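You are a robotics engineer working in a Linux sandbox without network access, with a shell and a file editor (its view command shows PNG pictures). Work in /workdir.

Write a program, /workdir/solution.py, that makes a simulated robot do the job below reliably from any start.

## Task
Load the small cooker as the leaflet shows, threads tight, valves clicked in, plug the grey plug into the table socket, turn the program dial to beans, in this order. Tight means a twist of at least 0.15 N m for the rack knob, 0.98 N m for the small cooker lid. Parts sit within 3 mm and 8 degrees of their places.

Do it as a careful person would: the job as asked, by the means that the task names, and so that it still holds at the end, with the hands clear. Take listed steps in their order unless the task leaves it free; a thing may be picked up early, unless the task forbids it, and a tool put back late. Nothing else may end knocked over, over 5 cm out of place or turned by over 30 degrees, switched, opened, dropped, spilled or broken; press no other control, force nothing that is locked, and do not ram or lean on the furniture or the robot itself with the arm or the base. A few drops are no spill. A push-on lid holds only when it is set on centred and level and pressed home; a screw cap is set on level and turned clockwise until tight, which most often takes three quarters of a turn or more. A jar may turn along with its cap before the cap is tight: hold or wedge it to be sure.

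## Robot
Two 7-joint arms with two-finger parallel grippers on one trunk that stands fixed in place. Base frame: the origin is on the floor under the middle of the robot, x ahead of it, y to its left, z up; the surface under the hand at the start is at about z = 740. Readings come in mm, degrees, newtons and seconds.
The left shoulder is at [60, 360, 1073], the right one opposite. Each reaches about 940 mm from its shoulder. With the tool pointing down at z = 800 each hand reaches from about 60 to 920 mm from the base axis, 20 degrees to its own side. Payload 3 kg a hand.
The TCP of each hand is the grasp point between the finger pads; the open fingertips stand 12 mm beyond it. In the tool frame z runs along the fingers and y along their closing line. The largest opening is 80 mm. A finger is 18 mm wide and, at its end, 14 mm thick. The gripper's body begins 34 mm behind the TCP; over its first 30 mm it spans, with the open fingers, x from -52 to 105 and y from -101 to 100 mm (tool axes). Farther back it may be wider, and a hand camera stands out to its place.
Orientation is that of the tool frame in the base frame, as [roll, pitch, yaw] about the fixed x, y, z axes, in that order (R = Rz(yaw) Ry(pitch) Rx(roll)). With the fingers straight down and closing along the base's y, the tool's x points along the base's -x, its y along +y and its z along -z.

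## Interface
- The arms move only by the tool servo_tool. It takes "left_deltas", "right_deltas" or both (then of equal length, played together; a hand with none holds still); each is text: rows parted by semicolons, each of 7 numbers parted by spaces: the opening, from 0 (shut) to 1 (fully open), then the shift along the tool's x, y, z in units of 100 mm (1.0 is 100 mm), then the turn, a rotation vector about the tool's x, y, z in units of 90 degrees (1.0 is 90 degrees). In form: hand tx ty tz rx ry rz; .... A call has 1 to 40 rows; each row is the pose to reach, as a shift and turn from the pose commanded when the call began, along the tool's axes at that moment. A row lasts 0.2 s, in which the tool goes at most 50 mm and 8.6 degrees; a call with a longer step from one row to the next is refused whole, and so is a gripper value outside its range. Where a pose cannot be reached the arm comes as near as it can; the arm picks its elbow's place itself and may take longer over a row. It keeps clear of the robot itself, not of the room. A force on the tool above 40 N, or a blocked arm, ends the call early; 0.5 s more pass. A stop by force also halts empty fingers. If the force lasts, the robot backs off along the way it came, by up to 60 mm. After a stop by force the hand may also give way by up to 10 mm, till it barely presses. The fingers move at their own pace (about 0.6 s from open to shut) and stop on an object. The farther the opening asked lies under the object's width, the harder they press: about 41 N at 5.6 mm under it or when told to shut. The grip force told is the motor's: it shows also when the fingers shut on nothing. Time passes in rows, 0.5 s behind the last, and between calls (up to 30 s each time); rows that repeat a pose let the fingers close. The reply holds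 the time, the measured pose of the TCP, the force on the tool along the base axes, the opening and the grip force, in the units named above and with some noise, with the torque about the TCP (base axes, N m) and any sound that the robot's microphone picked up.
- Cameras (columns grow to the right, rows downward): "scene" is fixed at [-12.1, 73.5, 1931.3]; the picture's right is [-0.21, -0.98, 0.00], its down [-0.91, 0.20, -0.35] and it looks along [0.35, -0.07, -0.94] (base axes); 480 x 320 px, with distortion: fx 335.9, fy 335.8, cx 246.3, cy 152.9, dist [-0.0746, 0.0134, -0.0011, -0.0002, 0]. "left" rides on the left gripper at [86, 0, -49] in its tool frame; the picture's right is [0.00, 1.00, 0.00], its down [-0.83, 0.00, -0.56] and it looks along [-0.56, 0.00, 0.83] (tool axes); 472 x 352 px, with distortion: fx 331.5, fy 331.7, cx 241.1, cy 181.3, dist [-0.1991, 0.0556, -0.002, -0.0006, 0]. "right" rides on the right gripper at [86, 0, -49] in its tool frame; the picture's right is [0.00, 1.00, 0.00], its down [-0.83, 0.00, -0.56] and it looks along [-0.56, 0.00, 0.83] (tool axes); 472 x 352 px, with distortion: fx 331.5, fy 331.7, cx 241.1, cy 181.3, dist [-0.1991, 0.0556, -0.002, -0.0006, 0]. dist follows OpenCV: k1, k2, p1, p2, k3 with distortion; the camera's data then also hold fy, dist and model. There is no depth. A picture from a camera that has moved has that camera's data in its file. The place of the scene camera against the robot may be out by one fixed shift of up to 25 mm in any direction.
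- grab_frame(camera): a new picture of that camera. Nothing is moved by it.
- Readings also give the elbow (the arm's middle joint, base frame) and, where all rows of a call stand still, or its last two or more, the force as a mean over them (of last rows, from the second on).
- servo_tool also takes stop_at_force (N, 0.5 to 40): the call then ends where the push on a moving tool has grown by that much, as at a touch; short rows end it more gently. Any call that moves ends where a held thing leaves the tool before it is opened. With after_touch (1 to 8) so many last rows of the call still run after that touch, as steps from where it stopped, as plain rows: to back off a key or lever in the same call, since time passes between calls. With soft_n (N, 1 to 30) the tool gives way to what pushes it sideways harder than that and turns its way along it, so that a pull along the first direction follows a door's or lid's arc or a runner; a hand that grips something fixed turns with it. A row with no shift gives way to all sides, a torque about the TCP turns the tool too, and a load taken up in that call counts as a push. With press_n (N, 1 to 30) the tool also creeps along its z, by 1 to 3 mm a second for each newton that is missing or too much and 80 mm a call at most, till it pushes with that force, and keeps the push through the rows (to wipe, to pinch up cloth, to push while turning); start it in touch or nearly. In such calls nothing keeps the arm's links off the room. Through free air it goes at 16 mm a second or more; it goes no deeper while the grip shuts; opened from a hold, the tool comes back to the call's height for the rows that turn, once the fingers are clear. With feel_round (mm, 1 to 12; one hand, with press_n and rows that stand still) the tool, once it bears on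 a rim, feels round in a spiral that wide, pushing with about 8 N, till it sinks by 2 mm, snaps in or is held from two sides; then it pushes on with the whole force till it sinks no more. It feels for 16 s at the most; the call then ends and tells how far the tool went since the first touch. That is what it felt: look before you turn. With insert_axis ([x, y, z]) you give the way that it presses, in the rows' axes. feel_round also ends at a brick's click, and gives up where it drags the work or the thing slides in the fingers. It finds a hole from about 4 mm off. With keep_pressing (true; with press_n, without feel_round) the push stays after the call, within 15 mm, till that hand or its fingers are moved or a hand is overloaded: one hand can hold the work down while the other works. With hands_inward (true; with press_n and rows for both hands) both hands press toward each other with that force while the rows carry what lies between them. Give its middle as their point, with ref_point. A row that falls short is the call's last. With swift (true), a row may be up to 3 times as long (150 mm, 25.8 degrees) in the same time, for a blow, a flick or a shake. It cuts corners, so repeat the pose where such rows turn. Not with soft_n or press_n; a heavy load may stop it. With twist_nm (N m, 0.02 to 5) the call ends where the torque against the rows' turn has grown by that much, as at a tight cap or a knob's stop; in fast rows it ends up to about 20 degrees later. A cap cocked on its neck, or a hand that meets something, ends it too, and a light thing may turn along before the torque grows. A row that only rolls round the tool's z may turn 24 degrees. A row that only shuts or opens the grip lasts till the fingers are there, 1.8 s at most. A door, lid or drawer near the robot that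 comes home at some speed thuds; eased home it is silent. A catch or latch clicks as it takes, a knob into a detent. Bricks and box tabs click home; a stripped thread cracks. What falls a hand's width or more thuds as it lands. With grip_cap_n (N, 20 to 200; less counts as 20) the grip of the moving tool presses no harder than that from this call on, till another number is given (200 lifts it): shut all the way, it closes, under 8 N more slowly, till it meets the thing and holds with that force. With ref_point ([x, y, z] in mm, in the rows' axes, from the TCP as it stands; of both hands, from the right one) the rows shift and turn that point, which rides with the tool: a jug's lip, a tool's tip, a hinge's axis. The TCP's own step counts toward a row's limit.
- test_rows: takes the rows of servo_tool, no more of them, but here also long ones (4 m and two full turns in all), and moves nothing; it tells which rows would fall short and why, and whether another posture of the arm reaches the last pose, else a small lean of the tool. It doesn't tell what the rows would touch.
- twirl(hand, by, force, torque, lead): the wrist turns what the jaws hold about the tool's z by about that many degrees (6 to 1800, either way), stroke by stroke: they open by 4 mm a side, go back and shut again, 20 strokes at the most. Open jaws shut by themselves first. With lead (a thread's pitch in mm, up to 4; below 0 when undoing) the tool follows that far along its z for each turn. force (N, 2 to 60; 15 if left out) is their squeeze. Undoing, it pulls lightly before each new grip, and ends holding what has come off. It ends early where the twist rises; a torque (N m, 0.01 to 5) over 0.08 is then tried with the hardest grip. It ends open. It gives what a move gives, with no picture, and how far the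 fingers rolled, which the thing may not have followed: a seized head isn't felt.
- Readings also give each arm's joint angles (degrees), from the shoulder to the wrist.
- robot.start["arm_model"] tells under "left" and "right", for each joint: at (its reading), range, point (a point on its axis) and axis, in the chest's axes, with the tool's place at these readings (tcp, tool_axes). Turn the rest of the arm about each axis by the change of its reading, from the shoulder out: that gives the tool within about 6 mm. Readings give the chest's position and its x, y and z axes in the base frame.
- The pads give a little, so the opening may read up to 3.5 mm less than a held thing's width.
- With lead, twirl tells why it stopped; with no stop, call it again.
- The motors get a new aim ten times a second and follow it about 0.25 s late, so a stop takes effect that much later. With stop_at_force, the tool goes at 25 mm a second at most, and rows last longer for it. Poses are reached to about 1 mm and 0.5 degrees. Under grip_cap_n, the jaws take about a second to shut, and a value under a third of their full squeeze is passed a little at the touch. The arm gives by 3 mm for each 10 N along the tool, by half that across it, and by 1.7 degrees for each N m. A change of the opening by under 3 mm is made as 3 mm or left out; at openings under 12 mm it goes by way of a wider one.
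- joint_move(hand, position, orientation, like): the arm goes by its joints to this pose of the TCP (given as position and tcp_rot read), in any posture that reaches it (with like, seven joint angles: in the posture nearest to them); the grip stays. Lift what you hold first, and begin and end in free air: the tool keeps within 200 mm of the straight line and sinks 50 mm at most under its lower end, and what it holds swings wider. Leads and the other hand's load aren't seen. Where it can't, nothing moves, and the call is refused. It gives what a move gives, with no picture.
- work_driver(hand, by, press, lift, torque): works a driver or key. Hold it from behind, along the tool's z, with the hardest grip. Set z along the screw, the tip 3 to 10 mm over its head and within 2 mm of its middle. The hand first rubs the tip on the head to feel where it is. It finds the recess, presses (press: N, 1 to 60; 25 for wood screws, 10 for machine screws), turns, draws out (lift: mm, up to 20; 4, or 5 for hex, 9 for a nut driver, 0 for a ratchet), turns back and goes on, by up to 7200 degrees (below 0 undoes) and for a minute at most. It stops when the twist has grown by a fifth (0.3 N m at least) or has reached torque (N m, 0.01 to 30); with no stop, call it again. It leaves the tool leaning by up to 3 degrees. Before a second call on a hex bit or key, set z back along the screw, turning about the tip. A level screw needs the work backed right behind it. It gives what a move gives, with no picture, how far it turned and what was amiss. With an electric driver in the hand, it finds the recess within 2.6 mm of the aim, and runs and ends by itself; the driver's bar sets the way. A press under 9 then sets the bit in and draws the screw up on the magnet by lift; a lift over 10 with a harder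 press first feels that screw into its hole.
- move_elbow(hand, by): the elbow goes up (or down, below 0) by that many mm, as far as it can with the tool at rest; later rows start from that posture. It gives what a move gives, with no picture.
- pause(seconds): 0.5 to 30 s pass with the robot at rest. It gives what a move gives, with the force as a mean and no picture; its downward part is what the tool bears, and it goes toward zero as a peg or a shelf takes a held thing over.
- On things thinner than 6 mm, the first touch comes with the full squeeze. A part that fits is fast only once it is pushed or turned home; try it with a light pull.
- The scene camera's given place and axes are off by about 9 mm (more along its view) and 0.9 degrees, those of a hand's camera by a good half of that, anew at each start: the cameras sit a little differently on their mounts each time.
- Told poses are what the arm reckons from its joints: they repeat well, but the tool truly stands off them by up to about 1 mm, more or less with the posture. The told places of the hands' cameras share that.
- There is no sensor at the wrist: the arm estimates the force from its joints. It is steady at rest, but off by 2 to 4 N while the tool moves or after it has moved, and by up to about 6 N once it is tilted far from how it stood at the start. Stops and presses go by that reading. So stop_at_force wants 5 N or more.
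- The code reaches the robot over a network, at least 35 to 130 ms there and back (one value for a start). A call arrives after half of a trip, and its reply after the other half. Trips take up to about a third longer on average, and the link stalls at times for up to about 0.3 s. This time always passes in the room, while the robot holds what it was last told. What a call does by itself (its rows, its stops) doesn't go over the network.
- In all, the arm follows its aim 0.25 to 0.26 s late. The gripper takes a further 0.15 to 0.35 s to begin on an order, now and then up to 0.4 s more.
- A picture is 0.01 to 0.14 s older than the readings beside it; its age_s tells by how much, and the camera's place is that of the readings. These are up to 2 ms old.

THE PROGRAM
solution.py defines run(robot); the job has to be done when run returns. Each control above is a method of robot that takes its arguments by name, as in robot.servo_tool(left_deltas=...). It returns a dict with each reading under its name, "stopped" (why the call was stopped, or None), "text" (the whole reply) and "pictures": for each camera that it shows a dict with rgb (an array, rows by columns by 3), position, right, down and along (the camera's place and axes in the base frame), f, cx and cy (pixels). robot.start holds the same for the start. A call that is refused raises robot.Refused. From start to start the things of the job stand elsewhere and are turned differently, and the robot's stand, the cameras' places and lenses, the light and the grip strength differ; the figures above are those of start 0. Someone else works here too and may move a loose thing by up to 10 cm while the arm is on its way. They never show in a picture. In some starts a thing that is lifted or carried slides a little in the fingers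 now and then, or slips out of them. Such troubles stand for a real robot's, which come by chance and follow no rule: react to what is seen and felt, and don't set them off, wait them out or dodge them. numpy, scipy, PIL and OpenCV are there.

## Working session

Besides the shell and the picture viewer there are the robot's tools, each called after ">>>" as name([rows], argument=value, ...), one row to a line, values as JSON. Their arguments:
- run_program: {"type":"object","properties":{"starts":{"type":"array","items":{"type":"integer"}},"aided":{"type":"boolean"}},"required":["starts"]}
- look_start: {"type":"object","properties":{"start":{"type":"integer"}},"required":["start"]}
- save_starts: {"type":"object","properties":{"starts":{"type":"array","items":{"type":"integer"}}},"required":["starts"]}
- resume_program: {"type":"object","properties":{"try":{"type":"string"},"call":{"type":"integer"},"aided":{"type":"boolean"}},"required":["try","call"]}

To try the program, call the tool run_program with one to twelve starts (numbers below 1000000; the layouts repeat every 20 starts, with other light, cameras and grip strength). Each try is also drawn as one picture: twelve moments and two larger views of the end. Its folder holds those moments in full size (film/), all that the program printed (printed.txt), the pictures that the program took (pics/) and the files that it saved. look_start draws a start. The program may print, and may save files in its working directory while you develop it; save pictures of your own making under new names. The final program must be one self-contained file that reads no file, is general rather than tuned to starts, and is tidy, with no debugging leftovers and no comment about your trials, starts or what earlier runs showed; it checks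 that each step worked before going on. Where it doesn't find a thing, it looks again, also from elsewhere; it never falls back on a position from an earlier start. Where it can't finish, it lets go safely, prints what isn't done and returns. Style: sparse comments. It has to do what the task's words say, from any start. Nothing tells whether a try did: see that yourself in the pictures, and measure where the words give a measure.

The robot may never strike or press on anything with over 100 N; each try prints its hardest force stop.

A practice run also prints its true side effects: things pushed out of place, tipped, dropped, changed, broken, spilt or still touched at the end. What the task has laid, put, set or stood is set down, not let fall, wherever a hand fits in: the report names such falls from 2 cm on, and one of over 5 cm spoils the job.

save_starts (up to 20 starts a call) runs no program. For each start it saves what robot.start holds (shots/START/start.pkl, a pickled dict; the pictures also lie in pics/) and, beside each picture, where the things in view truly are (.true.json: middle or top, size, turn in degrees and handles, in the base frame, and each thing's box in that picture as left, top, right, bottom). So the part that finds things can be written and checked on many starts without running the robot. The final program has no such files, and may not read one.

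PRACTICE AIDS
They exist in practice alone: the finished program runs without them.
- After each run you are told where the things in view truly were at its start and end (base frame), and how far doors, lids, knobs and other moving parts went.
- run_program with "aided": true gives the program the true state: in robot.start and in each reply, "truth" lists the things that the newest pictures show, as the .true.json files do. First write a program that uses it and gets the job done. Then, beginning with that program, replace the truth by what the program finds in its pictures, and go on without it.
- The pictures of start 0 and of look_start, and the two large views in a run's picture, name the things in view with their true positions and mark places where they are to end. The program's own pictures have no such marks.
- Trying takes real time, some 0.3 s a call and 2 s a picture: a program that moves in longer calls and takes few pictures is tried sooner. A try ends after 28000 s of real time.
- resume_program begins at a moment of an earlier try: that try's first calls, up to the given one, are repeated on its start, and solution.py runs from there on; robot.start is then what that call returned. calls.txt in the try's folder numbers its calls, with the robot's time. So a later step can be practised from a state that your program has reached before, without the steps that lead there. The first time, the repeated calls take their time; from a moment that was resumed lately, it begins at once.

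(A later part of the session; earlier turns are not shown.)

```bash
cd /workdir && ls && wc -l src/*.py && cat src/a_geometry.py src/b_arm.py
```

```text
__pycache__
dev
pics
runs
shots
solution.py
src
start0
tmp
truth_all.txt
  264 src/a_geometry.py
  336 src/b_arm.py
  141 src/c_models.py
  194 src/c_picture.py
  166 src/c_sight.py
  152 src/c_watch.py
  171 src/d_plan.py
  517 src/e_job.py
 1941 total
"""Loads the small cooker as its leaflet shows, plugs it in and sets its dial to beans.

Lengths are in mm and angles in degrees. A pose is a 4 x 4 matrix in the base frame. A part's own frame has
its origin in the middle of its foot and z pointing up when the part stands as it does in the cooker.
"""
import itertools

import cv2
import numpy as np
from scipy.spatial import ConvexHull
from scipy.spatial.transform import Rotation

TABLE = 740.0
CRUISE = TABLE + 160  # no loose thing on the table reaches this high


class Failed(Exception):
    """A step did not work."""


def vec(*values):
    return np.array(values, float)


UP, DOWN = vec(0, 0, 1), vec(0, 0, -1)


def norm(v):
    return np.linalg.norm(v, axis=-1)


def unit(v):
    return v / (norm(v)[..., None] + 1e-12)


def wrap(angle):
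    return (angle + 180) % 360 - 180


def bearing(v):
    return np.degrees(np.arctan2(v[..., 1], v[..., 0]))


def shift(x=0.0, y=0.0, z=0.0):
    T = np.eye(4)
    T[:3, 3] = x, y, z
    return T


def turn(x=0.0, y=0.0, z=0.0):
    T = np.eye(4)
    T[:3, :3] = Rotation.from_rotvec([x, y, z], degrees=True).as_matrix()
    return T


def inverse(T):
    return np.linalg.inv(T)


def place_of(T):
    return T[:3, 3].copy()


def rotvec_of(T):
    return Rotation.from_matrix(T[:3, :3]).as_rotvec(degrees=True)


def lean_of(T):
    return np.degrees(np.arccos(np.clip(T[2, 2], -1, 1)))


def carry(T, points):
    return points @ T[:3, :3].T + T[:3, 3]


def put_at(T, place):
    return shift(*(place - place_of(T))) @ T


def apart(A, B):
    """The distance between two poses, with 2 mm for each degree."""
    return norm(place_of(A) - place_of(B)) + 2 * norm(rotvec_of(inverse(A) @ B))


def about(frame, move, T):
    return frame @ move @ inverse(frame) @ T


def pointing(yaw=0.0, pitch=0.0):
    """Fingers down and the camera on the -x side, the fingers then swung towards +x by pitch, all turned by yaw."""
    return turn(z=yaw) @ turn(y=180 - pitch)


def heading_change(A, B):
    q = Rotation.from_matrix(B[:3, :3] @ A[:3, :3].T).as_quat()
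    return wrap(2 * np.degrees(np.arctan2(q[2], q[3])))


def between(A, B, step, angle, spin=0):
    """Poses after A up to B in even steps; spin adds whole turns about the upright."""
    yaw = heading_change(A, B)
    swing = rotvec_of(turn(z=-yaw) @ B @ inverse(A))
    yaw += 360 * spin
    way = place_of(B) - place_of(A)
    count = int(max(1, np.ceil(norm(way) / step), np.ceil(np.hypot(yaw, norm(swing)) / angle)))
    return [put_at(turn(z=yaw * f) @ turn(*swing * f) @ A, place_of(A) + way * f)
            for f in np.arange(1, count + 1) / count]


def crossing(start, way, half):
    """The fractions of way, between 0 and 1, at which a stretch enters and leaves the span from -half to half."""
    way = np.where(np.abs(way) < 1e-9, 1e-9, way)
    a, b = (-half - start) / way, (half - start) / way
    return np.maximum(np.minimum(a, b), 0), np.minimum(np.maximum(a, b), 1)


class Box:
    def __init__(self, x, y, z, frame=np.eye(4)):
        low, high = np.array([x, y, z], float).T
        self.frame, self.half = frame @ shift(*(low + high) / 2), (high - low) / 2
        self.radius = norm(self.half)

    def distance(self, local):
        d = np.abs(local) - self.half
        return norm(np.maximum(d, 0)) + np.minimum(d.max(-1), 0)

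    def skin(self, pitch):
        axes = [np.linspace(-h, h, int(np.ceil(2 * h / pitch)) + 1) for h in self.half]
        grid = np.stack(np.meshgrid(*axes), -1).reshape(-1, 3)
        return carry(self.frame, grid[self.distance(grid) > -1e-6])

    def hides(self, start, way):
        """Whether the stretches from start along way, in the solid's own frame, pass through it."""
        first, last = crossing(start, way, np.maximum(self.half - 2.5, .1))
        return first.max(-1) < last.min(-1)


class Tube:
    def __init__(self, outer, z, inner=None, frame=np.eye(4)):
        self.frame, self.outer, self.inner = frame @ shift(z=sum(z) / 2), outer, inner
        self.half = (z[1] - z[0]) / 2
        self.radius = np.hypot(outer, self.half)

    def distance(self, local):
        r = np.hypot(local[..., 0], local[..., 1])
        across = r - self.outer if self.inner is None else np.maximum(r - self.outer, self.inner - r)
        along = np.abs(local[..., 2]) - self.half
        return np.hypot(np.maximum(across, 0), np.maximum(along, 0)) + np.minimum(np.maximum(across, along), 0)

    def skin(self, pitch):
        a = np.linspace(0, 2 * np.pi, max(8, int(2 * np.pi * self.outer / pitch)), endpoint=False)
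        heights = np.linspace(-self.half, self.half, int(np.ceil(2 * self.half / pitch)) + 1)
        return carry(self.frame, np.vstack([np.c_[self.outer * np.cos(a), self.outer * np.sin(a), 0 * a + z]
                                            for z in heights]))

    def hides(self, start, way):
        first, last = crossing(start[:, 2], way[:, 2], self.half - 1.5)
        start, way = start[:, :2], way[:, :2]
        closest = np.clip(-(start * way).sum(1) / ((way * way).sum(1) + 1e-9), first, last)
        least, *ends = (norm(start + way * t[:, None]) for t in (closest, first, last))
        return (first < last) & (least < self.outer - 2.5) & (np.maximum(*ends) > (self.inner or -3) + 2.5)


def both(half):
    return -half, half


# Places on the cooker (panel towards -x), on the lid (handle along x) and on the socket (face towards -x).
RIM = 185.0
CUP_HOLDER = turn(z=-62) @ shift(133.9, -.2, 134) @ turn(z=90)
SPOON_HOLDER = turn(z=118) @ shift(134.2, .3, 129.6)
DIAL = shift(-118.5, 0, 87)
FLOAT_SEAT = shift(-40.8, 55.5, 56.5)
STEAM_PIN = shift(35.3, 57, 59.8)
LID_HANDLE = shift(0, -11.8, 81.5)
LEAFLET = shift(-99, 0, 160) @ turn(y=36)

SHAPES = {
    'robot': [Tube(80, (0, 420), None, shift(60, y, TABLE)) for y in both(360)],
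    'cooker': [Tube(115, (0, RIM), 93), Tube(100, (0, 60)), Box((-121, -100), both(54), (40, 162)),
               Box((110, 139), both(29), (166, 183), turn(z=65)), Box((110, 139), both(29), (166, 183), turn(z=-115)),
               Box((-25, 6), both(29), (-45, 0), SPOON_HOLDER), Box(both(24), (-16, 25), (-28, 0), CUP_HOLDER)],
    'dial': [Tube(19, (0, 23), None, turn(y=-90))],
    'leaflet': [Box((-97, 100), both(230), (145, 159)), Box((-88, 100), both(223), (0, 145)),
                Box((100, 200), both(900), (0, 900)),
                Box((0, 90), both(213), (0, 332), LEAFLET)],
    'socket': [Box((0, 10), both(43), (4, 89)), Box((10, 54), both(46), (0, 93))],
    'block': [Box(both(18), both(18), (0, 16))],
    'pot': [Tube(93, (0, 140), 90), Tube(100, (137, 140), 90)],
    'rack': [Tube(71, (0, 17)), Tube(6, (0, 100)), Tube(3, (100, 112))],
    'bean pan': [Tube(82, (0, 42), 79), Tube(82, (0, 26)), Tube(13, (0, 42))],
    'rice pan': [Tube(82, (0, 42), 79), Tube(82, (0, 26)), Tube(13, (0, 42))],
    'knob': [Tube(15, (0, 22))],
    'lid': [Tube(115, (0, 28)), Tube(103, (0, 40)), Tube(88, (0, 47)), Box(both(72), both(11), (-40, 11), LID_HANDLE),
            Tube(11, (-12, 0), None, FLOAT_SEAT), Tube(4, (-15, 0), None, STEAM_PIN)],
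    'steam valve': [Tube(13.5, (0, 24))],
    'float valve': [Tube(3.5, (0, 10)), Tube(7, (10, 24))],
    'drip cup': [Box(both(20), both(12), (0, 42))],
    'spoon': [Box(both(2), both(25), (0, 66)), Box(both(7), both(9), (66, 170))],
    'plug': [Box((-27, 0), both(13.5), (0, 24)), Box((0, 21), both(7), (2, 19)), Box((-42, -27), both(6), (6, 18))],
}

HAND = np.vstack([solid.skin(pitch) for solid, pitch in [
    (Box(both(18), both(93), (-40, -34)), 12), (Box(both(22), both(101), (-70, -43)), 14),
    (Box(both(31), both(101), (-100, -80)), 20), (Box(both(30), both(90), (-145, -107)), 22),
    (Box((72, 104), both(14), (-84, -49)), 14), (Box((30, 88), both(15), (-100, -72)), 20),
    (Box((-52, -27), both(15), (-82, -47)), 13), (Tube(46, (-280, -107)), 25)]])
FINGER = np.vstack([Box(both(9), (0, 14), (-8, 12)).skin(7), Box(both(10), (3, 20), (-18, -12)).skin(9),
                    Box(both(11), (5, 26), (-34, -22)).skin(11)])


def finger_points(gap):
    finger = FINGER + vec(0, gap / 2, 0)
    return np.vstack([finger, finger * vec(1, -1, 1)])


def hand_points(gap):
    return np.vstack([HAND, finger_points(gap)])


def part_points(name):
    return np.vstack([solid.skin(max(6, solid.radius / 6)) for solid in SHAPES[name]])


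def hidden(solids, points, eye):
    result, sight = np.zeros(len(points), bool), eye - points
    rays = unit(sight)
    for T, solid in solids:
        frame = T @ solid.frame
        towards = eye - frame[:3, 3]
        if len(points) and towards @ towards - (rays @ towards).max() ** 2 < solid.radius ** 2:
            result |= solid.hides((points - frame[:3, 3]) @ frame[:3, :3], sight @ frame[:3, :3])
    return result


class World(dict):
    """The poses of the things found so far, by name."""

    def room(self, points, skip=(), floor=0.0, far=60.0):
        """The least distance, up to far, from each set of points to the things and to the table less floor."""
        least = np.minimum(points[..., 2].min(-1) - TABLE + floor, far)
        low, high = points.min(-2), points.max(-2)
        for name, T in self.items():
            for solid in SHAPES[name] if name not in skip else ():
                frame = T @ solid.frame
                middle = frame[:3, 3]
                near = norm(np.clip(middle, low, high) - middle) - solid.radius < least
                if near.any():
                    local = (points[near] - middle) @ frame[:3, :3]
                    least[near] = np.minimum(least[near], solid.distance(local).min(-1))
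        return least

    def without(self, *names):
        return World({name: T for name, T in self.items() if name not in names})

    def hides(self, points, eye):
        """Which of the points cannot be seen from eye for the things in the way."""
        return hidden([(T, solid) for name, T in self.items() for solid in SHAPES[name]], points, eye)

    def room_at(self, poses, points, skip=(), floor=0.0):
        poses = np.array(poses)
        chunks = np.array_split(poses, len(poses) // 200 + 1)
        return np.concatenate([self.room(points @ c[:, :3, :3].transpose(0, 2, 1) + c[:, None, :3, 3], skip, floor)
                               for c in chunks])


class Chain:
    """The kinematics of one arm, for many postures at once."""

    def __init__(self, model, chest, chest_axes):
        axes = np.array(chest_axes, float).T
        self.zero = np.array(model['at'], float)
        self.low, self.high = np.array(model['range'], float).T
        self.points = np.array(model['point']) @ axes.T + chest
        self.axes = unit(np.array(model['axis']) @ axes.T)
        self.cross = np.array([np.cross(np.eye(3), a) for a in self.axes])
        self.tcp = axes @ model['tcp'] + chest
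        self.tool = Rotation.from_matrix(axes @ np.array(model['tool_axes']).T).as_matrix()

    def forward(self, q):
        angles = np.radians(q - self.zero)[..., None, None]
        R, t = np.tile(np.eye(3), (len(q), 1, 1)), np.zeros((len(q), 3))
        points, axes = [], []
        for i, K in enumerate(self.cross):
            points.append(R @ self.points[i] + t)
            axes.append(R @ self.axes[i])
            R = R @ (np.eye(3) + np.sin(angles[:, i]) * K + (1 - np.cos(angles[:, i])) * (K @ K))
            t = points[-1] - R @ self.points[i]
        return R @ self.tcp + t, R @ self.tool, np.stack(points, 1), np.stack(axes, 1)

    def solve(self, goals, q, rounds):
        q = np.maximum(q, self.low + (0, 0, 0, 30, 0, 0, 0))  # start with the elbow bent the right way
        for _ in range(rounds):
            place, R, points, axes = self.forward(q)
            off = Rotation.from_matrix(goals[..., :3, :3] @ R.transpose(0, 2, 1)).as_rotvec()
            error = np.hstack([goals[..., :3, 3] - place, 300 * off])
            miss = norm(error)
            if miss.max() < 1:
                break
            J = np.concatenate([np.cross(axes, place[:, None] - points), 300 * axes], 2).transpose(0, 2, 1)
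            error *= np.minimum(1, 150 / (miss + 1e-9))[:, None]
            free = np.ones_like(q)
            for _ in range(2):
                Jf = J * free[:, None]
                pull = np.linalg.solve(Jf @ Jf.transpose(0, 2, 1) + 300 * np.eye(6), error[..., None])
                step = np.degrees((Jf * pull).sum(1))
                free *= ~((q <= self.low) & (step < 0) | (q >= self.high) & (step > 0))
            q = np.clip(q + step, self.low, self.high)
        return q, miss

    def seeds(self, goals):
        """A few postures to start from for each goal, elbow up."""
        heading = bearing(goals[:, :3, 3] - self.points[0]) * np.sign(self.axes[0, 2])
        middle = (self.low[6] + self.high[6]) / 2
        kinds = [(0, 0, 0, 110, 0, 70, middle + roll) for roll in (-110, 0, 110)]
        kinds += [(-35 * side, 25, 30 * side, 110, -70 * side * flip, 90, middle + roll)
                  for side in (-1, 1) for flip in (-1, 1) for roll in (-80, 80)]
        kinds += [(55 * side, -20, -75 * side, 150, -50 * side, 50, middle + roll) for side in (-1, 1) for roll in (-80, 80)]
        q = np.tile(np.array(kinds, float), (len(goals), 1, 1))
        q[..., 0] += heading[:, None]
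        return q

    def strain(self, q, world):
        """How awkward the postures are: near a joint's end, stretched out, or with a link near a thing."""
        margin = np.minimum(q - self.low, self.high - q)
        _, _, points, axes = self.forward(q)
        elbow, wrist = points[:, 3], points[:, 5]
        links = [wrist + axes[:, 5] * s for s in (-60, 0, 60)] + [wrist + (elbow - wrist) * f for f in (.3, .6, 1)]
        room = world.room(np.stack(links, 1), far=130) - 70
        return (((20 / (margin + .5)) ** 2).clip(0, 200).sum(1) + 1000 * (margin[:, 3] < 3)
                + (np.maximum(0, 65 - margin[:, [0, 2]]) ** 2).sum(1) / 200 + (np.maximum(0, 50 - q[:, 3]) / 8) ** 2
                + (np.maximum(0, 40 - room) / 10) ** 3 + np.maximum(0, 1200 - elbow[:, 2]) / 100)

    def track(self, q, paths, world):
        """The worst strain met when each posture follows its own row of poses."""
        worst = np.zeros(len(q))
        for i in range(paths.shape[-3]):
            q, miss = self.solve(paths[..., i, :, :], q, 7)
            worst = np.maximum(worst, self.strain(q, world) + 1000 * (miss > 3))
        return worst

    def best_postures(self, paths, world, hints=None):
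        """For each row of poses, the best posture to begin it in and the strain of following it."""
        seeds = self.seeds(paths[:, 0])
        if hints is not None:
            seeds = np.hstack([seeds, hints[:, None]])
        paths = np.repeat(paths, seeds.shape[1], 0)
        q, miss = self.solve(paths[:, 0], seeds.reshape(-1, 7), 22)
        strain, found = np.full(len(q), 1e4), miss < 3
        if found.any():
            strain[found] = self.track(q[found], paths[found], world)
        strain = strain.reshape(seeds.shape[:2])
        return q.reshape(seeds.shape)[np.arange(len(seeds)), strain.argmin(1)], strain.min(1)


def stations(poses, step=130, angle=30):
    return [poses[0]] + [T for A, B in zip(poses, poses[1:]) for T in between(A, B, step, angle)]


def padded(paths):
    longest = max(map(len, paths))
    return np.array([path + path[-1:] * (longest - len(path)) for path in paths])


def whole_turns(A, B):
    """The whole turns about the upright that a wrist might add on its way from A to B."""
    return [spin for spin in (0, -1, 1) if abs(heading_change(A, B) + 360 * spin) < 310]


def upright_at(place, T):
    """The tool's pose at place that points straight down and keeps the heading of T."""
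    return shift(*place) @ pointing(bearing(T[:3, 1]) - 90)


def raised(T, height):
    return shift(z=height) @ T


def backed(T, distance):
    return T @ shift(z=-distance)


def clicked(reply):
    heard = [line for line in reply['text'].split('\n') if line.startswith('heard')]
    return any(word in line for line in heard for word in ('snap', 'click'))


class Link:
    """The robot and its latest readings."""

    def __init__(self, robot):
        self.robot, self.readings, self.clicks = robot, dict(robot.start), 0

    def call(self, control, **arguments):
        try:
            reply = getattr(self.robot, control)(**arguments)
        except self.robot.Refused as refusal:
            raise Failed('%s was refused: %s' % (control, refusal))
        self.readings.update(reply)
        self.clicks += clicked(reply)
        return reply


class Arm:
    def __init__(self, link, side, world):
        self.link, self.side, self.world = link, side, world
        self.sign = 1 if side == 'left' else -1
        start = link.readings
        self.chain = Chain(start['arm_model'][side], vec(*start['chest position']), start['chest axes'])
        self.opening = 80
        self.partner = self.load = self.in_hand = self.width = self.trail = None

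    def reading(self, name):
        return np.array(self.link.readings['%s_%s' % (self.side, name)], float)

    @property
    def pose(self):
        T = shift(*self.reading('position'))
        T[:3, :3] = Rotation.from_euler('xyz', self.reading('tcp_rot'), degrees=True).as_matrix()
        return T

    @property
    def gap(self):
        return float(self.reading('finger_gap'))

    @property
    def load_pose(self):
        return self.pose @ self.in_hand

    @property
    def holding(self):
        return self.load is not None and self.opening == 0 and self.gap > 1.5

    def rows(self, poses, unwrap=False):
        """With unwrap, turns go on past 180 degrees instead of changing sign."""
        rows, last = [], np.zeros(3)
        for T in inverse(self.pose) @ np.array(poses):
            turned = rotvec_of(T)
            last = min([turned, turned - 360 * unit(turned) * unwrap], key=lambda other: norm(other - last))
            rows.append([np.clip(self.opening / 80, 0, 1), *place_of(T) / 100, *last / 90])
        return {self.side + '_deltas': ';'.join(' '.join('%.5f' % v for v in row) for row in rows)}

    def play(self, poses, **options):
        while True:
            rows, poses = poses[:40], poses[40:]
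            reply = self.link.call('servo_tool', **self.rows(rows), **options)
            if self.load and self.opening == 0 and ('left the tool' in reply['text'] or self.gap < self.width - 2):
                self.width = self.gap
                raise Failed('the %s slipped in the hand' % self.load)
            if reply['stopped'] or not poses or self.off(rows[-1]) > 20:
                return reply
            poses = between(self.pose, poses[0], 45, 8) + poses[1:]

    def line(self, goal, step=30, angle=7, **options):
        return self.play(between(self.pose, goal, step, angle) + [goal], **options)

    def off(self, goal):
        return apart(self.pose, goal)

    def go(self, goal, step=30):
        reply = self.line(goal, step)
        if not reply['stopped'] and self.off(goal) > 2:
            reply = self.line(goal, step)
        if reply['stopped'] or self.off(goal) > 5:
            raise Failed('the %s hand did not get there (%s)' % (self.side, reply['stopped'] or 'out of reach'))

    def touch(self, way, force=7):
        """Moves by way, the last of it slowly, till it meets something; tells whether it did."""
        start, goal = self.pose, shift(*way) @ self.pose
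        near = shift(*unit(way) * max(0, norm(way) - 15)) @ start
        return bool(self.play(between(start, near, 5, 5) + between(near, goal, 2, 5), stop_at_force=force)['stopped'])

    def jaws(self, opening, **options):
        self.opening = opening
        return self.play([self.pose] * 3, **options)

    def feel(self, way, force, width):
        """Feels round for the opening ahead and presses into it."""
        self.play([self.pose] * 5, press_n=force, feel_round=width, insert_axis=(way @ self.pose[:3, :3]).tolist())

    def press(self, way, force, rows=8):
        self.play([self.pose] * rows, press_n=force, insert_axis=(way @ self.pose[:3, :3]).tolist())

    def short_of(self, goal, way):
        return (place_of(goal) - place_of(self.pose)) @ way

    def points(self):
        points = hand_points(max(self.gap, self.opening))
        return np.vstack([points, carry(self.in_hand, part_points(self.load))]) if self.load else points

    def routes(self, goal):
        """The ways to goal that keep clear of the things, lowest first: up, across and down."""
        ends, points = (self.pose, goal), self.points()
        rooms = np.minimum(self.world.room_at(ends, points, floor=15), 12) - 3
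        lowest = min(T[2, 3] for T in ends)
        if norm((ends[0] - goal)[:2, 3]) > 150:
            lowest = max(lowest, *(CRUISE + T[2, 3] - carry(T, points)[:, 2].min() for T in ends))
        for height, spin in itertools.product(np.arange(lowest, max(lowest + 1, 1300), 40), whole_turns(*ends)):
            A, B = (raised(T, max(0, height - T[2, 3])) for T in ends)
            rows = between(ends[0], A, 45, 8) + between(A, B, 45, 8, spin) + between(B, goal, 45, 8)
            fine = np.array(stations([ends[0]] + rows, 23, 8))
            needed = [room + np.maximum(0, norm((fine - T)[:, :2, 3]) - 10) / 3 for room, T in zip(rooms, ends)]
            if (self.world.room_at(fine, points, floor=15) >= np.minimum(np.min(needed, 0), 25)).all():
                yield rows

    def reaches(self, poses):
        """Whether the robot reckons that the arm can follow the poses from its present posture."""
        poses = [poses[i] for i in np.unique(np.linspace(0, len(poses) - 1, 40).round().astype(int))]
        try:
            return 'fall short' not in self.link.call('test_rows', **self.rows(poses, True))['text']
        except Failed:
            return False

    def follow(self, goal, onward, limit=1000):
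        """Takes the easiest route to goal that leaves the arm able to go on; tells whether there was one."""
        routes = list(itertools.islice(self.routes(goal), 6))
        if not routes:
            return False
        paths = padded([rows[1::2] + onward for rows in routes])
        strain = self.chain.track(np.tile(self.reading('joint angles'), (len(paths), 1)), paths, self.world)
        for i in np.argsort(strain + [.1 * len(rows) for rows in routes])[:4]:
            if strain[i] < limit and self.reaches(routes[i] + onward):
                reply = self.play(routes[i] + [goal])
                if reply['stopped']:
                    raise Failed('the %s hand was stopped on its way (%s)' % (self.side, reply['stopped']))
                if 2 < self.off(goal) < 20:
                    self.line(goal)
                return self.off(goal) < 5
        return False

    def travel(self, goal, then=()):
        """Goes to goal through free air, in a posture that can go on to the poses then; tells whether it could."""
        onward = stations([goal, *then])
        best = 1000 if self.load else self.chain.best_postures(np.array([onward]), self.world)[1][0]
        for _ in range(3):
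            if self.follow(goal, onward, min(best + 12, 1000)):
                return True
            if not self.ease():
                break
        if self.load not in ('pot', 'bean pan', 'rice pan') and self.rise():
            for high in self.high_poses(goal):
                if self.refold(stations([high, raised(goal, high[2, 3] - goal[2, 3]), goal]), onward) \
                        and self.follow(goal, onward):
                    return True
        return self.follow(goal, onward, 2000)

    def strains(self, ends):
        """The strain after a short, straight move to each of the poses; it is high where a thing is in the way."""
        start, points = self.pose, self.points()
        needed = min(self.world.room_at([start], points, floor=15)[0], 12) - 3
        rooms = np.array([self.world.room_at(between(start, T, 18, 8), points, floor=15).min() for T in ends])
        q, miss = self.chain.solve(np.array(ends), np.tile(self.reading('joint angles'), (len(ends), 1)), 12)
        return self.chain.strain(q, self.world) + 1000 * (miss > 3) + 10 * np.maximum(0, needed - rooms)

    def ease(self):
        """Makes a short move that takes the arm out of an awkward posture; tells whether there was such a move."""
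        start = self.pose
        righted = between(start, upright_at(place_of(start), start), 45, 25)[0]
        ends = [shift(*unit(vec(*way)) * 60) @ T for T in (start, righted)
                for way in itertools.product((0, -1, 1), (0, -1, 1), (0, 1))]
        strains = self.strains(ends)
        for i in np.argsort(strains)[:5]:
            if strains[i] < strains[0] - 3 and self.reaches(between(start, ends[i], 18, 8)):
                return not self.line(ends[i], 18)['stopped']
        return False

    def high_poses(self, T):
        x, y, z = place_of(T)
        inward = vec(500, y / 2 + 120 * self.sign, 1190)
        return [put_at(T, vec(np.clip(x, 380, 520), y, max(z, 1190))), put_at(T, inward), upright_at(inward, T)]

    def rise(self):
        return self.pose[2, 3] > 1185 and self.pose[0, 3] < 530 \
            or any(self.follow(high, [high], 2000) for high in self.high_poses(self.pose))

    def refold(self, path, onward):
        """Goes by the joints to the start of the path, in the posture that suits it and the way onward best."""
        last = self.chain.best_postures(np.array([onward]), self.world)[0]
        for T in path[::-1]:
            last = self.chain.solve(T, last, 8)[0]
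        like, strain = self.chain.best_postures(np.array([path + onward[1:]]), self.world, last)
        if strain[0] >= 1000:
            return False
        try:
            reply = self.link.call(
                'joint_move', hand=self.side, position=place_of(path[0]).tolist(), like=like[0].tolist(),
                orientation=Rotation.from_matrix(path[0][:3, :3]).as_euler('xyz', degrees=True).tolist())
        except Failed:
            return False
        if reply['stopped']:
            raise Failed('the %s hand was stopped on its way (%s)' % (self.side, reply['stopped']))
        return True

    def bring(self, goal, then=()):
        if not self.travel(goal, then):
            raise Failed('the %s hand found no way there' % self.side)

    def park(self):
        if self.pose[1, 3] * self.sign < 540 or self.pose[2, 3] < 1100:
            self.bring(shift(400, 600 * self.sign, 1150) @ pointing(35 * self.sign))
```

```bash
cd /workdir && cat src/e_job.py
```

```text
# Heights over the cooker's foot at which the stacked parts sit.
SEATED = {'pot': 60, 'rack': 63, 'bean pan': 79, 'rice pan': 121, 'knob': 163, 'lid': 186}
SMALL = ('knob', 'steam valve', 'float valve', 'drip cup')
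BEANS = 90


class Handler:
    """Picks parts up, carries them and sets them down."""

    def __init__(self, robot):
        self.link, self.world = Link(robot), World(robot=np.eye(4))
        self.arms = [Arm(self.link, side, self.world) for side in ('left', 'right')]
        self.arms[0].partner, self.arms[1].partner = self.arms[::-1]
        self.sight = Sight(self.link, self.arms, self.world)
        self.done, self.shunned, self.last_seen = [], [], {}

    def loose(self):
        return [name for name in GRIPS if name not in self.done]

    def easiest(self, arm, name, poses, gap):
        return poses[np.argmin(tool_costs(self.world, arm, name, poses, gap, raised) + [arm.off(T) / 100 for T in poses])]

    def fetch(self, errand):
        """Picks the part up with a grip that serves for the errand; returns the plan."""
        name = errand.name
        for _ in range(8):
            if name not in self.world:
                self.sight.search(name, self.last_seen.get(name))
            plan = make_plan(self.world, self.arms, errand, self.shunned)
            if (plan is None or plan.cost > 32) and self.make_room(errand, plan):
                continue
            if plan is None:
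                raise Failed('there is no way to take the %s' % name)
            if self.take(name, plan):
                return plan
        raise Failed('the %s could not be picked up' % name)

    def approach(self, plan):
        plan.arm.partner.park()
        plan.arm.opening = plan.grip.opening
        if plan.arm.travel(plan.path[0], plan.path[1:]):
            return True
        self.shunned.append(plan)
        return False

    def take(self, name, plan):
        """Grips and lifts the part; tells whether that worked."""
        arm, grip = plan.arm, plan.grip
        expected = plan.take @ inverse(grip.tool)
        self.last_seen[name] = place = middle_of(name, expected)
        if not self.approach(plan):
            return False
        if not self.sight.follow_up([self.sight.look(arm)], name):
            self.sight.search(name, place)
            if apart(aligned(name, self.world[name], expected), expected) > 12 or not self.approach(plan):
                return False
        take = aligned(name, self.world[name], expected) @ grip.tool
        if apart(take, plan.take) > 30 or self.world.room_at([take], hand_points(grip.opening), [name], floor=15)[0] < 0:
            return False
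        arm.line(backed(take, 32))
        near = backed(take, 5)
        arm.play(between(arm.pose, near, 5, 7) + between(near, take, 1, 7) + [take], stop_at_force=9)
        if arm.off(take) < 5:
            arm.jaws(0, grip_cap_n=25 if name == 'drip cup' else 200)
        if abs(arm.gap - grip.width) > 2.5:
            arm.jaws(grip.opening)
            arm.line(backed(take, 70), 20)
            self.shunned.append(plan)
            self.sight.review(place, self.loose())
            return False
        missed = inverse(arm.pose) @ take
        arm.in_hand = shift(missed[0, 3], 0, missed[2, 3]) @ turn(y=rotvec_of(missed)[1]) @ inverse(grip.tool)
        arm.load, arm.width = name, arm.gap
        del self.world[name]
        arm.trail = [arm.pose] + way_out(self.world, arm)
        if arm.play(arm.trail[1:])['stopped']:
            raise Failed('the %s could not be lifted' % name)
        return True

    def let_go(self, arm, wider=14, upward=False):
        name, resting = arm.load, arm.load_pose
        arm.jaws(arm.gap + wider)
        arm.load, self.world[name] = None, resting
        self.last_seen[name] = middle_of(name, resting)
        ends = [way(arm.pose, hover_of(name)) for way in (backed, raised)]
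        arm.line(ends[1 if upward else np.argmin(arm.strains(ends) + (0, 2))], 25)

    def set_down(self, arm, trail):
        """Follows the trail down till the load rests, and lets go of it."""
        name = arm.load
        arm.bring(trail[0], trail[-1:])
        arm.play(stations(trail + [raised(trail[-1], -2)], 4, 4), stop_at_force=7)
        arm.line(raised(arm.pose, 1.5))
        self.let_go(arm)
        self.world[name] = trail[-1] @ arm.in_hand
        self.sight.follow_up([self.sight.look(arm)], name)

    def move_aside(self, name, plan):
        if self.take(name, plan):
            self.set_down(plan.arm, [raised(plan.leave, 35), plan.leave])

    def make_room(self, errand, direct):
        """Moves the part to a spot from which it is easier to take, or else a neighbour out of its way."""
        name, world = errand.name, self.world
        if name not in LOOSE_GRIPS:
            return False
        tries = 0
        for spot in free_spots(world, self.sight.outline, name):
            later = make_plan(World(world, **{name: spot}), self.arms, errand)
            if later and later.cost < 28:
                plan = make_plan(world, self.arms, Errand(name, spins(name, spot), LOOSE_GRIPS[name]), self.shunned)
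                if plan and plan.cost < (direct.cost - 10 if direct else 1000):
                    self.move_aside(name, plan)
                    return True
                tries += 1
                if tries == 3:
                    break
        here = place_of(world[name])
        neighbours = [other for other in SMALL if other in world and other in self.loose() and other != name]
        for other in sorted(neighbours, key=lambda other: norm(place_of(world[other]) - here)) if direct is None else ():
            if norm(place_of(world[other]) - here) < 160:
                spots = [T for T in free_spots(world, self.sight.outline, other) if norm(place_of(T) - here) > 180]
                plan = make_plan(world, self.arms, Errand(other, spots, LOOSE_GRIPS[other]), self.shunned) if spots else None
                if plan:
                    self.move_aside(other, plan)
                    return True
        return False

    def recover(self):
        """Empties the hands after a failure, putting a load back where it was taken from."""
        for arm in self.arms:
            if arm.load and arm.opening == 0:
                arm.width = 0
                arm.jaws(0)
            if arm.holding:
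                self.set_down(arm, arm.trail[::-1])
            elif arm.load:
                self.last_seen[arm.load], arm.load = middle_of(arm.load, arm.load_pose), None
                arm.jaws(60)
                arm.line(raised(arm.pose, 60))


class Job(Handler):
    def seat(self, name):
        return self.world['cooker'] @ shift(z=SEATED[name])

    def over(self, name, below):
        return put_at(self.seat(name), vec(*self.world[below][:2, 3], self.seat(name)[2, 3]))

    def bring(self, name, goal, entry, way=DOWN, twist=0):
        """Fetches the part and holds it entry mm short of goal; returns the arm and the tool's pose at the goal."""
        plan = self.fetch(Errand(name, spins(name, goal), GRIPS[name], entry + 25, twist))
        arm = plan.arm
        home = plan.leave @ inverse(arm.in_hand @ plan.grip.tool)
        if not arm.travel(shift(*-way * (entry + 25)) @ home, [home, home @ turn(z=twist)]):
            self.shunned.append(plan)
            raise Failed('there is no way to carry the %s' % name)
        arm.go(shift(*-way * entry) @ home)
        return arm, home

    def insert(self, arm, home, slack, width, force=8, way=DOWN):
        """Moves the load till it bears within slack of home, feeling round where it lands on an edge."""
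        entry = arm.pose
        for _ in range(3):
            arm.touch(way * (arm.short_of(home, way) + 8), force)
            if arm.short_of(home, way) >= slack:
                arm.feel(way, 10, width)
            if -5.5 < arm.short_of(home, way) < slack:
                return
            if norm(rotvec_of(inverse(entry) @ arm.pose)) > 6:
                break
        arm.line(shift(*way * arm.short_of(entry, way)) @ arm.pose, 10)
        raise Failed('the %s does not go in' % arm.load)

    def confirm(self, arm, name, goal, tolerance=7):
        """Checks by eye that the part is at goal. One that cannot be made out counts as there if it is nowhere else."""
        self.world[name], target = goal, middle_of(name, goal)

        def there():
            return norm(middle_of(name, self.world[name]) - target) < tolerance

        pictures = []
        if name in SEATED and name != 'lid':
            seen = self.sight.gauge(arm, name)
        else:
            pictures.append(self.sight.look(arm))
            seen = self.sight.refit(pictures, name, goal, AFLOAT)
        if seen and there():
            return
        pictures += self.sight.inspect(target, 200 + MODELS[name].size, slants=(5, 25), arm=arm)
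        if not self.sight.refit(pictures, name, goal, AFLOAT):
            try:
                self.sight.search(name, target)
            except Failed:
                self.world[name] = goal
        if not there():
            raise Failed('the %s is not in its place' % name)

    def check_cooker(self):
        """Looks at the cooker from both sides and follows it, with what is in it, if it has moved."""
        before, pictures = self.world['cooker'], []
        for holder in (CUP_HOLDER, SPOON_HOLDER):
            target = place_of(before @ holder)
            outward = bearing(target - place_of(before))
            pictures += self.sight.inspect(target * .5 + place_of(before @ shift(z=240)) * .5, 300, 1,
                                           outward + 180 + vec(-25, 0, 25), (20, 30))
        riders = {name: inverse(before) @ self.world[name] for name in ['cooker', 'dial', *self.done]
                  if name in self.world and name != 'plug'}
        if not self.sight.refit(pictures, 'cooker', before):
            top = 'lid' if 'lid' in riders else 'cooker'
            rate, found = locate(pictures, top, self.world.without(*riders), self.sight.outline,
                                 place_of(before), SEATED.get(top, 0))
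            if rate > .3:
                self.world.update({name: found @ inverse(riders[top]) @ T for name, T in riders.items()})
                self.sight.refit(pictures, 'cooker', self.world['cooker'])
        self.world.update({name: self.world['cooker'] @ T for name, T in riders.items()})
        return pictures

    def load_pot(self):
        """The fingers do not fit between pot and cooker, so it sinks the last bit alone."""
        arm, home = self.bring('pot', raised(self.seat('pot'), 12), 126)
        self.insert(arm, home, 8, 6, 10)
        arm.line(raised(arm.pose, 1.5))
        self.let_go(arm, 30)
        self.confirm(arm, 'pot', self.seat('pot'))
        self.centre_pot(arm)

    def centre_pot(self, arm):
        """Pushes the pot to the middle of the cooker by its rim, if it stands aside."""
        middle = aim = place_of(self.seat('pot'))
        for pushes in range(4):
            off = (place_of(self.world['pot']) - middle) * vec(1, 1, 0)
            if norm(off) < 1.4:
                return
            aim = aim - off * .5 * (pushes > 0)
            arm.opening = 30
            ends = [shift(*(aim + unit(off) * 85 + UP * 146)) @ pointing(bearing(off) + side) for side in both(90)]
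            end = self.easiest(arm, 'pot', ends, 30)
            start = shift(*unit(off) * 11) @ end
            if not arm.travel(raised(start, 35), [start]):
                return
            arm.play(stations([arm.pose, start], 10) + between(start, end, 2, 5) + [end] * 2)
            arm.line(end)
            arm.play([start, raised(start, 20), raised(start, 45)])
            self.move_stack(-off, ['pot'])
            if not self.sight.gauge(arm, 'pot'):
                return

    def move_stack(self, way, more=()):
        for name in ('rack', 'bean pan', 'rice pan', 'knob', *more):
            if name in self.world and norm(place_of(self.world[name])[:2] - place_of(self.world['cooker'])[:2]) < 20:
                self.world[name] = shift(*way) @ self.world[name]

    def middle(self):
        return (place_of(self.world['pot']) + place_of(self.world['cooker'])) / 2 * vec(1, 1, 0)

    def load_rack(self):
        goal = put_at(self.seat('rack'), self.middle() + UP * self.seat('rack')[2, 3]) @ turn(z=34)
        arm, home = self.bring('rack', goal, 150)
        self.insert(arm, home, 6, 3)
        self.let_go(arm, 30)
        self.confirm(arm, 'rack', goal, 6)

    def load_pan(self, name, below):
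        """The hand reaches no deeper than the upper pan's place; the lower pan slides down the post from there."""
        arm, home = self.bring(name, raised(self.over('rice pan', below), 2), 84)
        self.insert(arm, home, 6, 5)
        self.let_go(arm, 25)
        self.confirm(arm, name, self.over(name, below))

    def screw_knob(self):
        goal = self.over('knob', 'rice pan')
        arm, home = self.bring('knob', goal, 18)
        self.insert(arm, home, 8, 3, 6)
        start = arm.pose[2, 3]
        for turns in range(1, 12):
            reply = self.link.call('twirl', hand=arm.side, by=360, force=20, torque=.25, lead=1)
            arm.opening, tight = arm.gap, 'twist' in (reply['stopped'] or '')
            if tight:
                break
            arm.line(upright_at(self.middle() + UP * max(start - turns, home[2, 3]), arm.pose), 2)
        if not tight or turns < 5:
            self.unscrew_knob(arm)
            raise Failed('the knob does not screw down')
        self.let_go(arm)
        self.confirm(arm, 'knob', goal)

    def unscrew_knob(self, arm):
        for _ in range(4):
            self.link.call('twirl', hand=arm.side, by=-1800, force=20, lead=-1)
            if arm.gap < arm.width + 4:
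                arm.opening = 0
                return
        self.let_go(arm)

    def centre_stack(self):
        """Loading may have shifted the pot in the cooker and the rack in the pot."""
        arm = min(self.arms, key=lambda arm: norm(place_of(arm.pose) - place_of(self.seat('knob'))))
        if not self.sight.gauge(arm, 'knob'):
            return
        self.centre_pot(arm)
        self.centre_rack(arm)
        pot, knob, cooker = (self.world[name][:2, 3] for name in ('pot', 'knob', 'cooker'))
        if max(norm(pot - cooker), norm(knob - cooker), norm(knob - pot)) > 2.8:
            raise Failed('the pot and the rack are not in the middle')

    def centre_rack(self, arm):
        """Lifts the rack a little by its knob and sets it in the middle, if it stands aside."""
        tools = [S @ GRIPS['knob'][0].tool for S in ROUND]
        grip = self.easiest(arm, 'knob', [self.seat('knob') @ tool for tool in tools], 45)
        aim = self.middle()
        for moves in range(4):
            knob = place_of(self.world['knob']) * vec(1, 1, 0)
            off = knob - self.middle()
            grip, arm.opening = put_at(grip, knob + UP * grip[2, 3]), 45
            if norm(off) < 1.5 or not arm.travel(raised(grip, 40), [grip]):
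                return
            aim = aim - off * .5 * (moves > 0)
            arm.go(raised(grip, 15))
            arm.line(grip, 4, stop_at_force=9)
            arm.jaws(0, grip_cap_n=30)
            moved = shift(*(aim - knob)) @ grip
            arm.play(stations([grip, raised(grip, 11), raised(grip, 11), raised(moved, 11), raised(moved, 11), moved], 2)
                     + [moved] * 2)
            arm.jaws(45, grip_cap_n=200)
            arm.line(raised(moved, 50), 15)
            self.move_stack(-off)
            if not self.sight.gauge(arm, 'knob'):
                return

    def lock_lid(self):
        arm, home = self.bring('lid', self.seat('lid') @ turn(z=-54), 22, twist=66)
        self.insert(arm, home, 5, 5, 14)
        axis, begun, twists = shift(*place_of(self.world['cooker'])), arm.pose, []

        def swivel(angle, **options):
            """Turns the lid clockwise and yields to the side, so that the cooker is not dragged along."""
            relief, start = arm.reading('contact_force') * vec(.11, .11, 0), arm.pose
            rows = [shift(*relief * f) @ about(axis, turn(z=-angle * f), start)
                    for f in np.linspace(0, 1, int(abs(angle)) // 3 + 2)[1:]]
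            arm.play(rows + rows[-1:] * 3, **options)
            return -heading_change(begun, arm.pose)

        for stroke in (9, 12, 12, 7, 5, 5, 4, 3, 3, 3, 3):
            turned = swivel(stroke, press_n=26)
            twists.append(arm.reading('moment')[2])
            if np.mean(twists[-2:]) > 1.33:
                break
        if turned < 38 or np.mean(sorted(twists)[-2:]) < 1.15:
            for _ in range(4):
                swivel(-(turned + 8) / 4)
            raise Failed('the lid does not lock')
        self.let_go(arm, 30)
        self.confirm(arm, 'lid', self.seat('lid') @ turn(z=-90))
        self.sight.refit(self.check_cooker(), 'lid', self.world['lid'], SETTLED)

    def try_sideways(self, arm):
        """A valve that has slid up in the fingers only seems to be in its hole; one that is in resists a push."""
        start = raised(arm.pose, 1)
        arm.line(start)
        held = arm.line(start @ shift(y=5), .8, stop_at_force=5)['stopped']
        arm.line(start if held else raised(start, 15))
        if not held:
            raise Failed('the %s does not go in' % arm.load)

    def fit_valve(self, name, goal, entry):
        clicks = self.link.clicks
        arm, home = self.bring(name, raised(goal, 4), entry)
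        self.insert(arm, home, 3, 4, 6)
        if name == 'steam valve':
            arm.press(DOWN, 22, 5)
        elif self.link.clicks == clicks:
            self.try_sideways(arm)
        self.let_go(arm, 13, upward=True)
        self.confirm(arm, name, goal, 10)
        tops = [put_at(goal, place_of(self.world[name])) @ S @ shift(0, 7, 36) @ pointing() for S in ROUND]
        top = self.easiest(arm, name, tops, 0)
        for force in (22, 30):
            if self.link.clicks > clicks:
                return
            arm.opening = 0
            arm.bring(raised(top, 30), [top])
            arm.go(raised(top, 10))
            arm.touch(DOWN * 16, 6)
            arm.press(DOWN, force, 5)
            arm.line(raised(arm.pose, 70), 25)
            self.confirm(arm, name, goal)
        if self.link.clicks == clicks:
            raise Failed('the %s does not click in' % name)

    def stow_cup(self):
        goal = self.world['cooker'] @ CUP_HOLDER @ shift(z=-20)
        arm, home = self.bring('drip cup', goal, 28)
        self.insert(arm, home, 8, 4, 6)
        self.let_go(arm)
        self.confirm(arm, 'drip cup', goal, 5)

    def stow_spoon(self):
        """Dragged over the holder the spoon would turn in the fingers, so the slot is sought by single touches."""
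        goal = self.world['cooker'] @ SPOON_HOLDER @ shift(z=-45)
        arm, home = self.bring('spoon', goal, 53)
        for aside in (0, 2.2, -2.2, 4.4, -4.4, 6.6, -6.6):
            arm.go(raised(shift(*goal[:3, 0] * aside) @ home, 53))
            if not arm.touch(DOWN * 18, 6):
                arm.touch(DOWN * 43, 8)
            if -5.5 < arm.short_of(home, DOWN) < 10:
                self.let_go(arm)
                return self.confirm(arm, 'spoon', goal, 5)
            arm.line(raised(arm.pose, 53 - arm.short_of(home, DOWN)), 10)
        raise Failed('the spoon does not go in')

    def plug_in(self):
        if 'socket' not in self.world:
            self.sight.search('socket')
        socket = self.world['socket']
        pictures = self.sight.inspect(place_of(socket @ shift(z=45)), 220, 2, bearing(socket[:3, 0]) + vec(-30, 0, 30), (48, 58))
        if not self.sight.follow_up(pictures, 'socket'):
            raise Failed('the socket was not found')
        goal, way = self.world['socket'] @ shift(-3, 0, 34.8), self.world['socket'][:3, 0]
        clicks = self.link.clicks
        arm, home = self.bring('plug', goal, 26, way)
        self.insert(arm, home, 15, 3, 7, way)
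        for force in (28, 30, 30):
            if self.link.clicks == clicks:
                arm.press(way, force)
        if self.link.clicks == clicks:
            arm.line(shift(*-way * 30) @ arm.pose, 10)
            raise Failed('the plug does not go home')
        self.let_go(arm, 18)
        self.confirm(arm, 'plug', goal)

    def set_dial(self):
        pivot = self.world['cooker'] @ DIAL

        def tool(roll, back=0):
            return pivot @ turn(x=roll) @ shift(-20 - back) @ pointing(180, -75)

        onward = [tool(-48), tool(0), tool(45)]
        for arm in sorted(self.arms, key=lambda arm: arm.chain.best_postures(np.array([onward]), self.world)[1][0]):
            arm.partner.park()
            arm.opening = 55
            if arm.travel(tool(0, 50), onward):
                break
        else:
            raise Failed('the dial is out of reach')
        for _ in range(6):
            angle = self.sight.dial_angle(self.sight.look(arm))
            if angle > BEANS - 3.5:
                return
            roll = (angle + 55) % 90 - 55
            arm.opening = 55 if round((angle - roll) / 90) % 2 else 36
            arm.go(tool(roll, 26))
            arm.line(tool(roll), 5, stop_at_force=8)
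            arm.jaws(0, grip_cap_n=20)
            roll = min(45, roll + BEANS + 4 - angle)
            arm.line(tool(roll), 5, 5)
            arm.jaws(arm.gap + 20)
            arm.line(tool(roll, 26), 10)
            arm.go(tool(0, 50))
        raise Failed('the dial does not reach beans')

    def steps(self):
        world = self.world
        return {
            'pot': self.load_pot,
            'rack': self.load_rack,
            'bean pan': lambda: self.load_pan('bean pan', 'rack'),
            'rice pan': lambda: self.load_pan('rice pan', 'bean pan'),
            'knob': self.screw_knob,
            'centring': self.centre_stack,
            'lid': self.lock_lid,
            'steam valve': lambda: self.fit_valve('steam valve', world['lid'] @ STEAM_PIN @ shift(z=-11.8), 14),
            'float valve': lambda: self.fit_valve('float valve', world['lid'] @ FLOAT_SEAT @ shift(z=-10.5), 12),
            'drip cup': self.stow_cup,
            'spoon': self.stow_spoon,
            'plug': self.plug_in,
            'dial': self.set_dial,
        }

    def attempt(self, name, step):
        for tries in range(1, 6):
            try:
                if tries > 1 and self.sight.outline is not None:
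                    self.recover()
                    self.check_cooker()
                return step()
            except Failed:
                if tries == 5:
                    raise

    def withdraw(self, arm):
        """Sets down whatever the hand still holds and takes the hand away."""
        if arm.holding:
            arm.touch(DOWN * (arm.pose[2, 3] - TABLE))
            self.let_go(arm)
        arm.travel(raised(arm.pose, max(0, 1100 - arm.pose[2, 3])))

    def run(self):
        steps = self.steps()
        try:
            self.attempt('survey', self.sight.survey)
            for name, step in steps.items():
                self.attempt(name, step)
                self.done.append(name)
        except Failed as failure:
            print('Stopped, as %s. Not done: %s.' % (failure, ', '.join(name for name in steps if name not in self.done)))
        for tidy_up in [self.recover] + [lambda arm=arm: self.withdraw(arm) for arm in self.arms]:
            try:
                tidy_up()
            except Failed as failure:
                print('While clearing the hands:', failure)


def run(robot):
    Job(robot).run()
```

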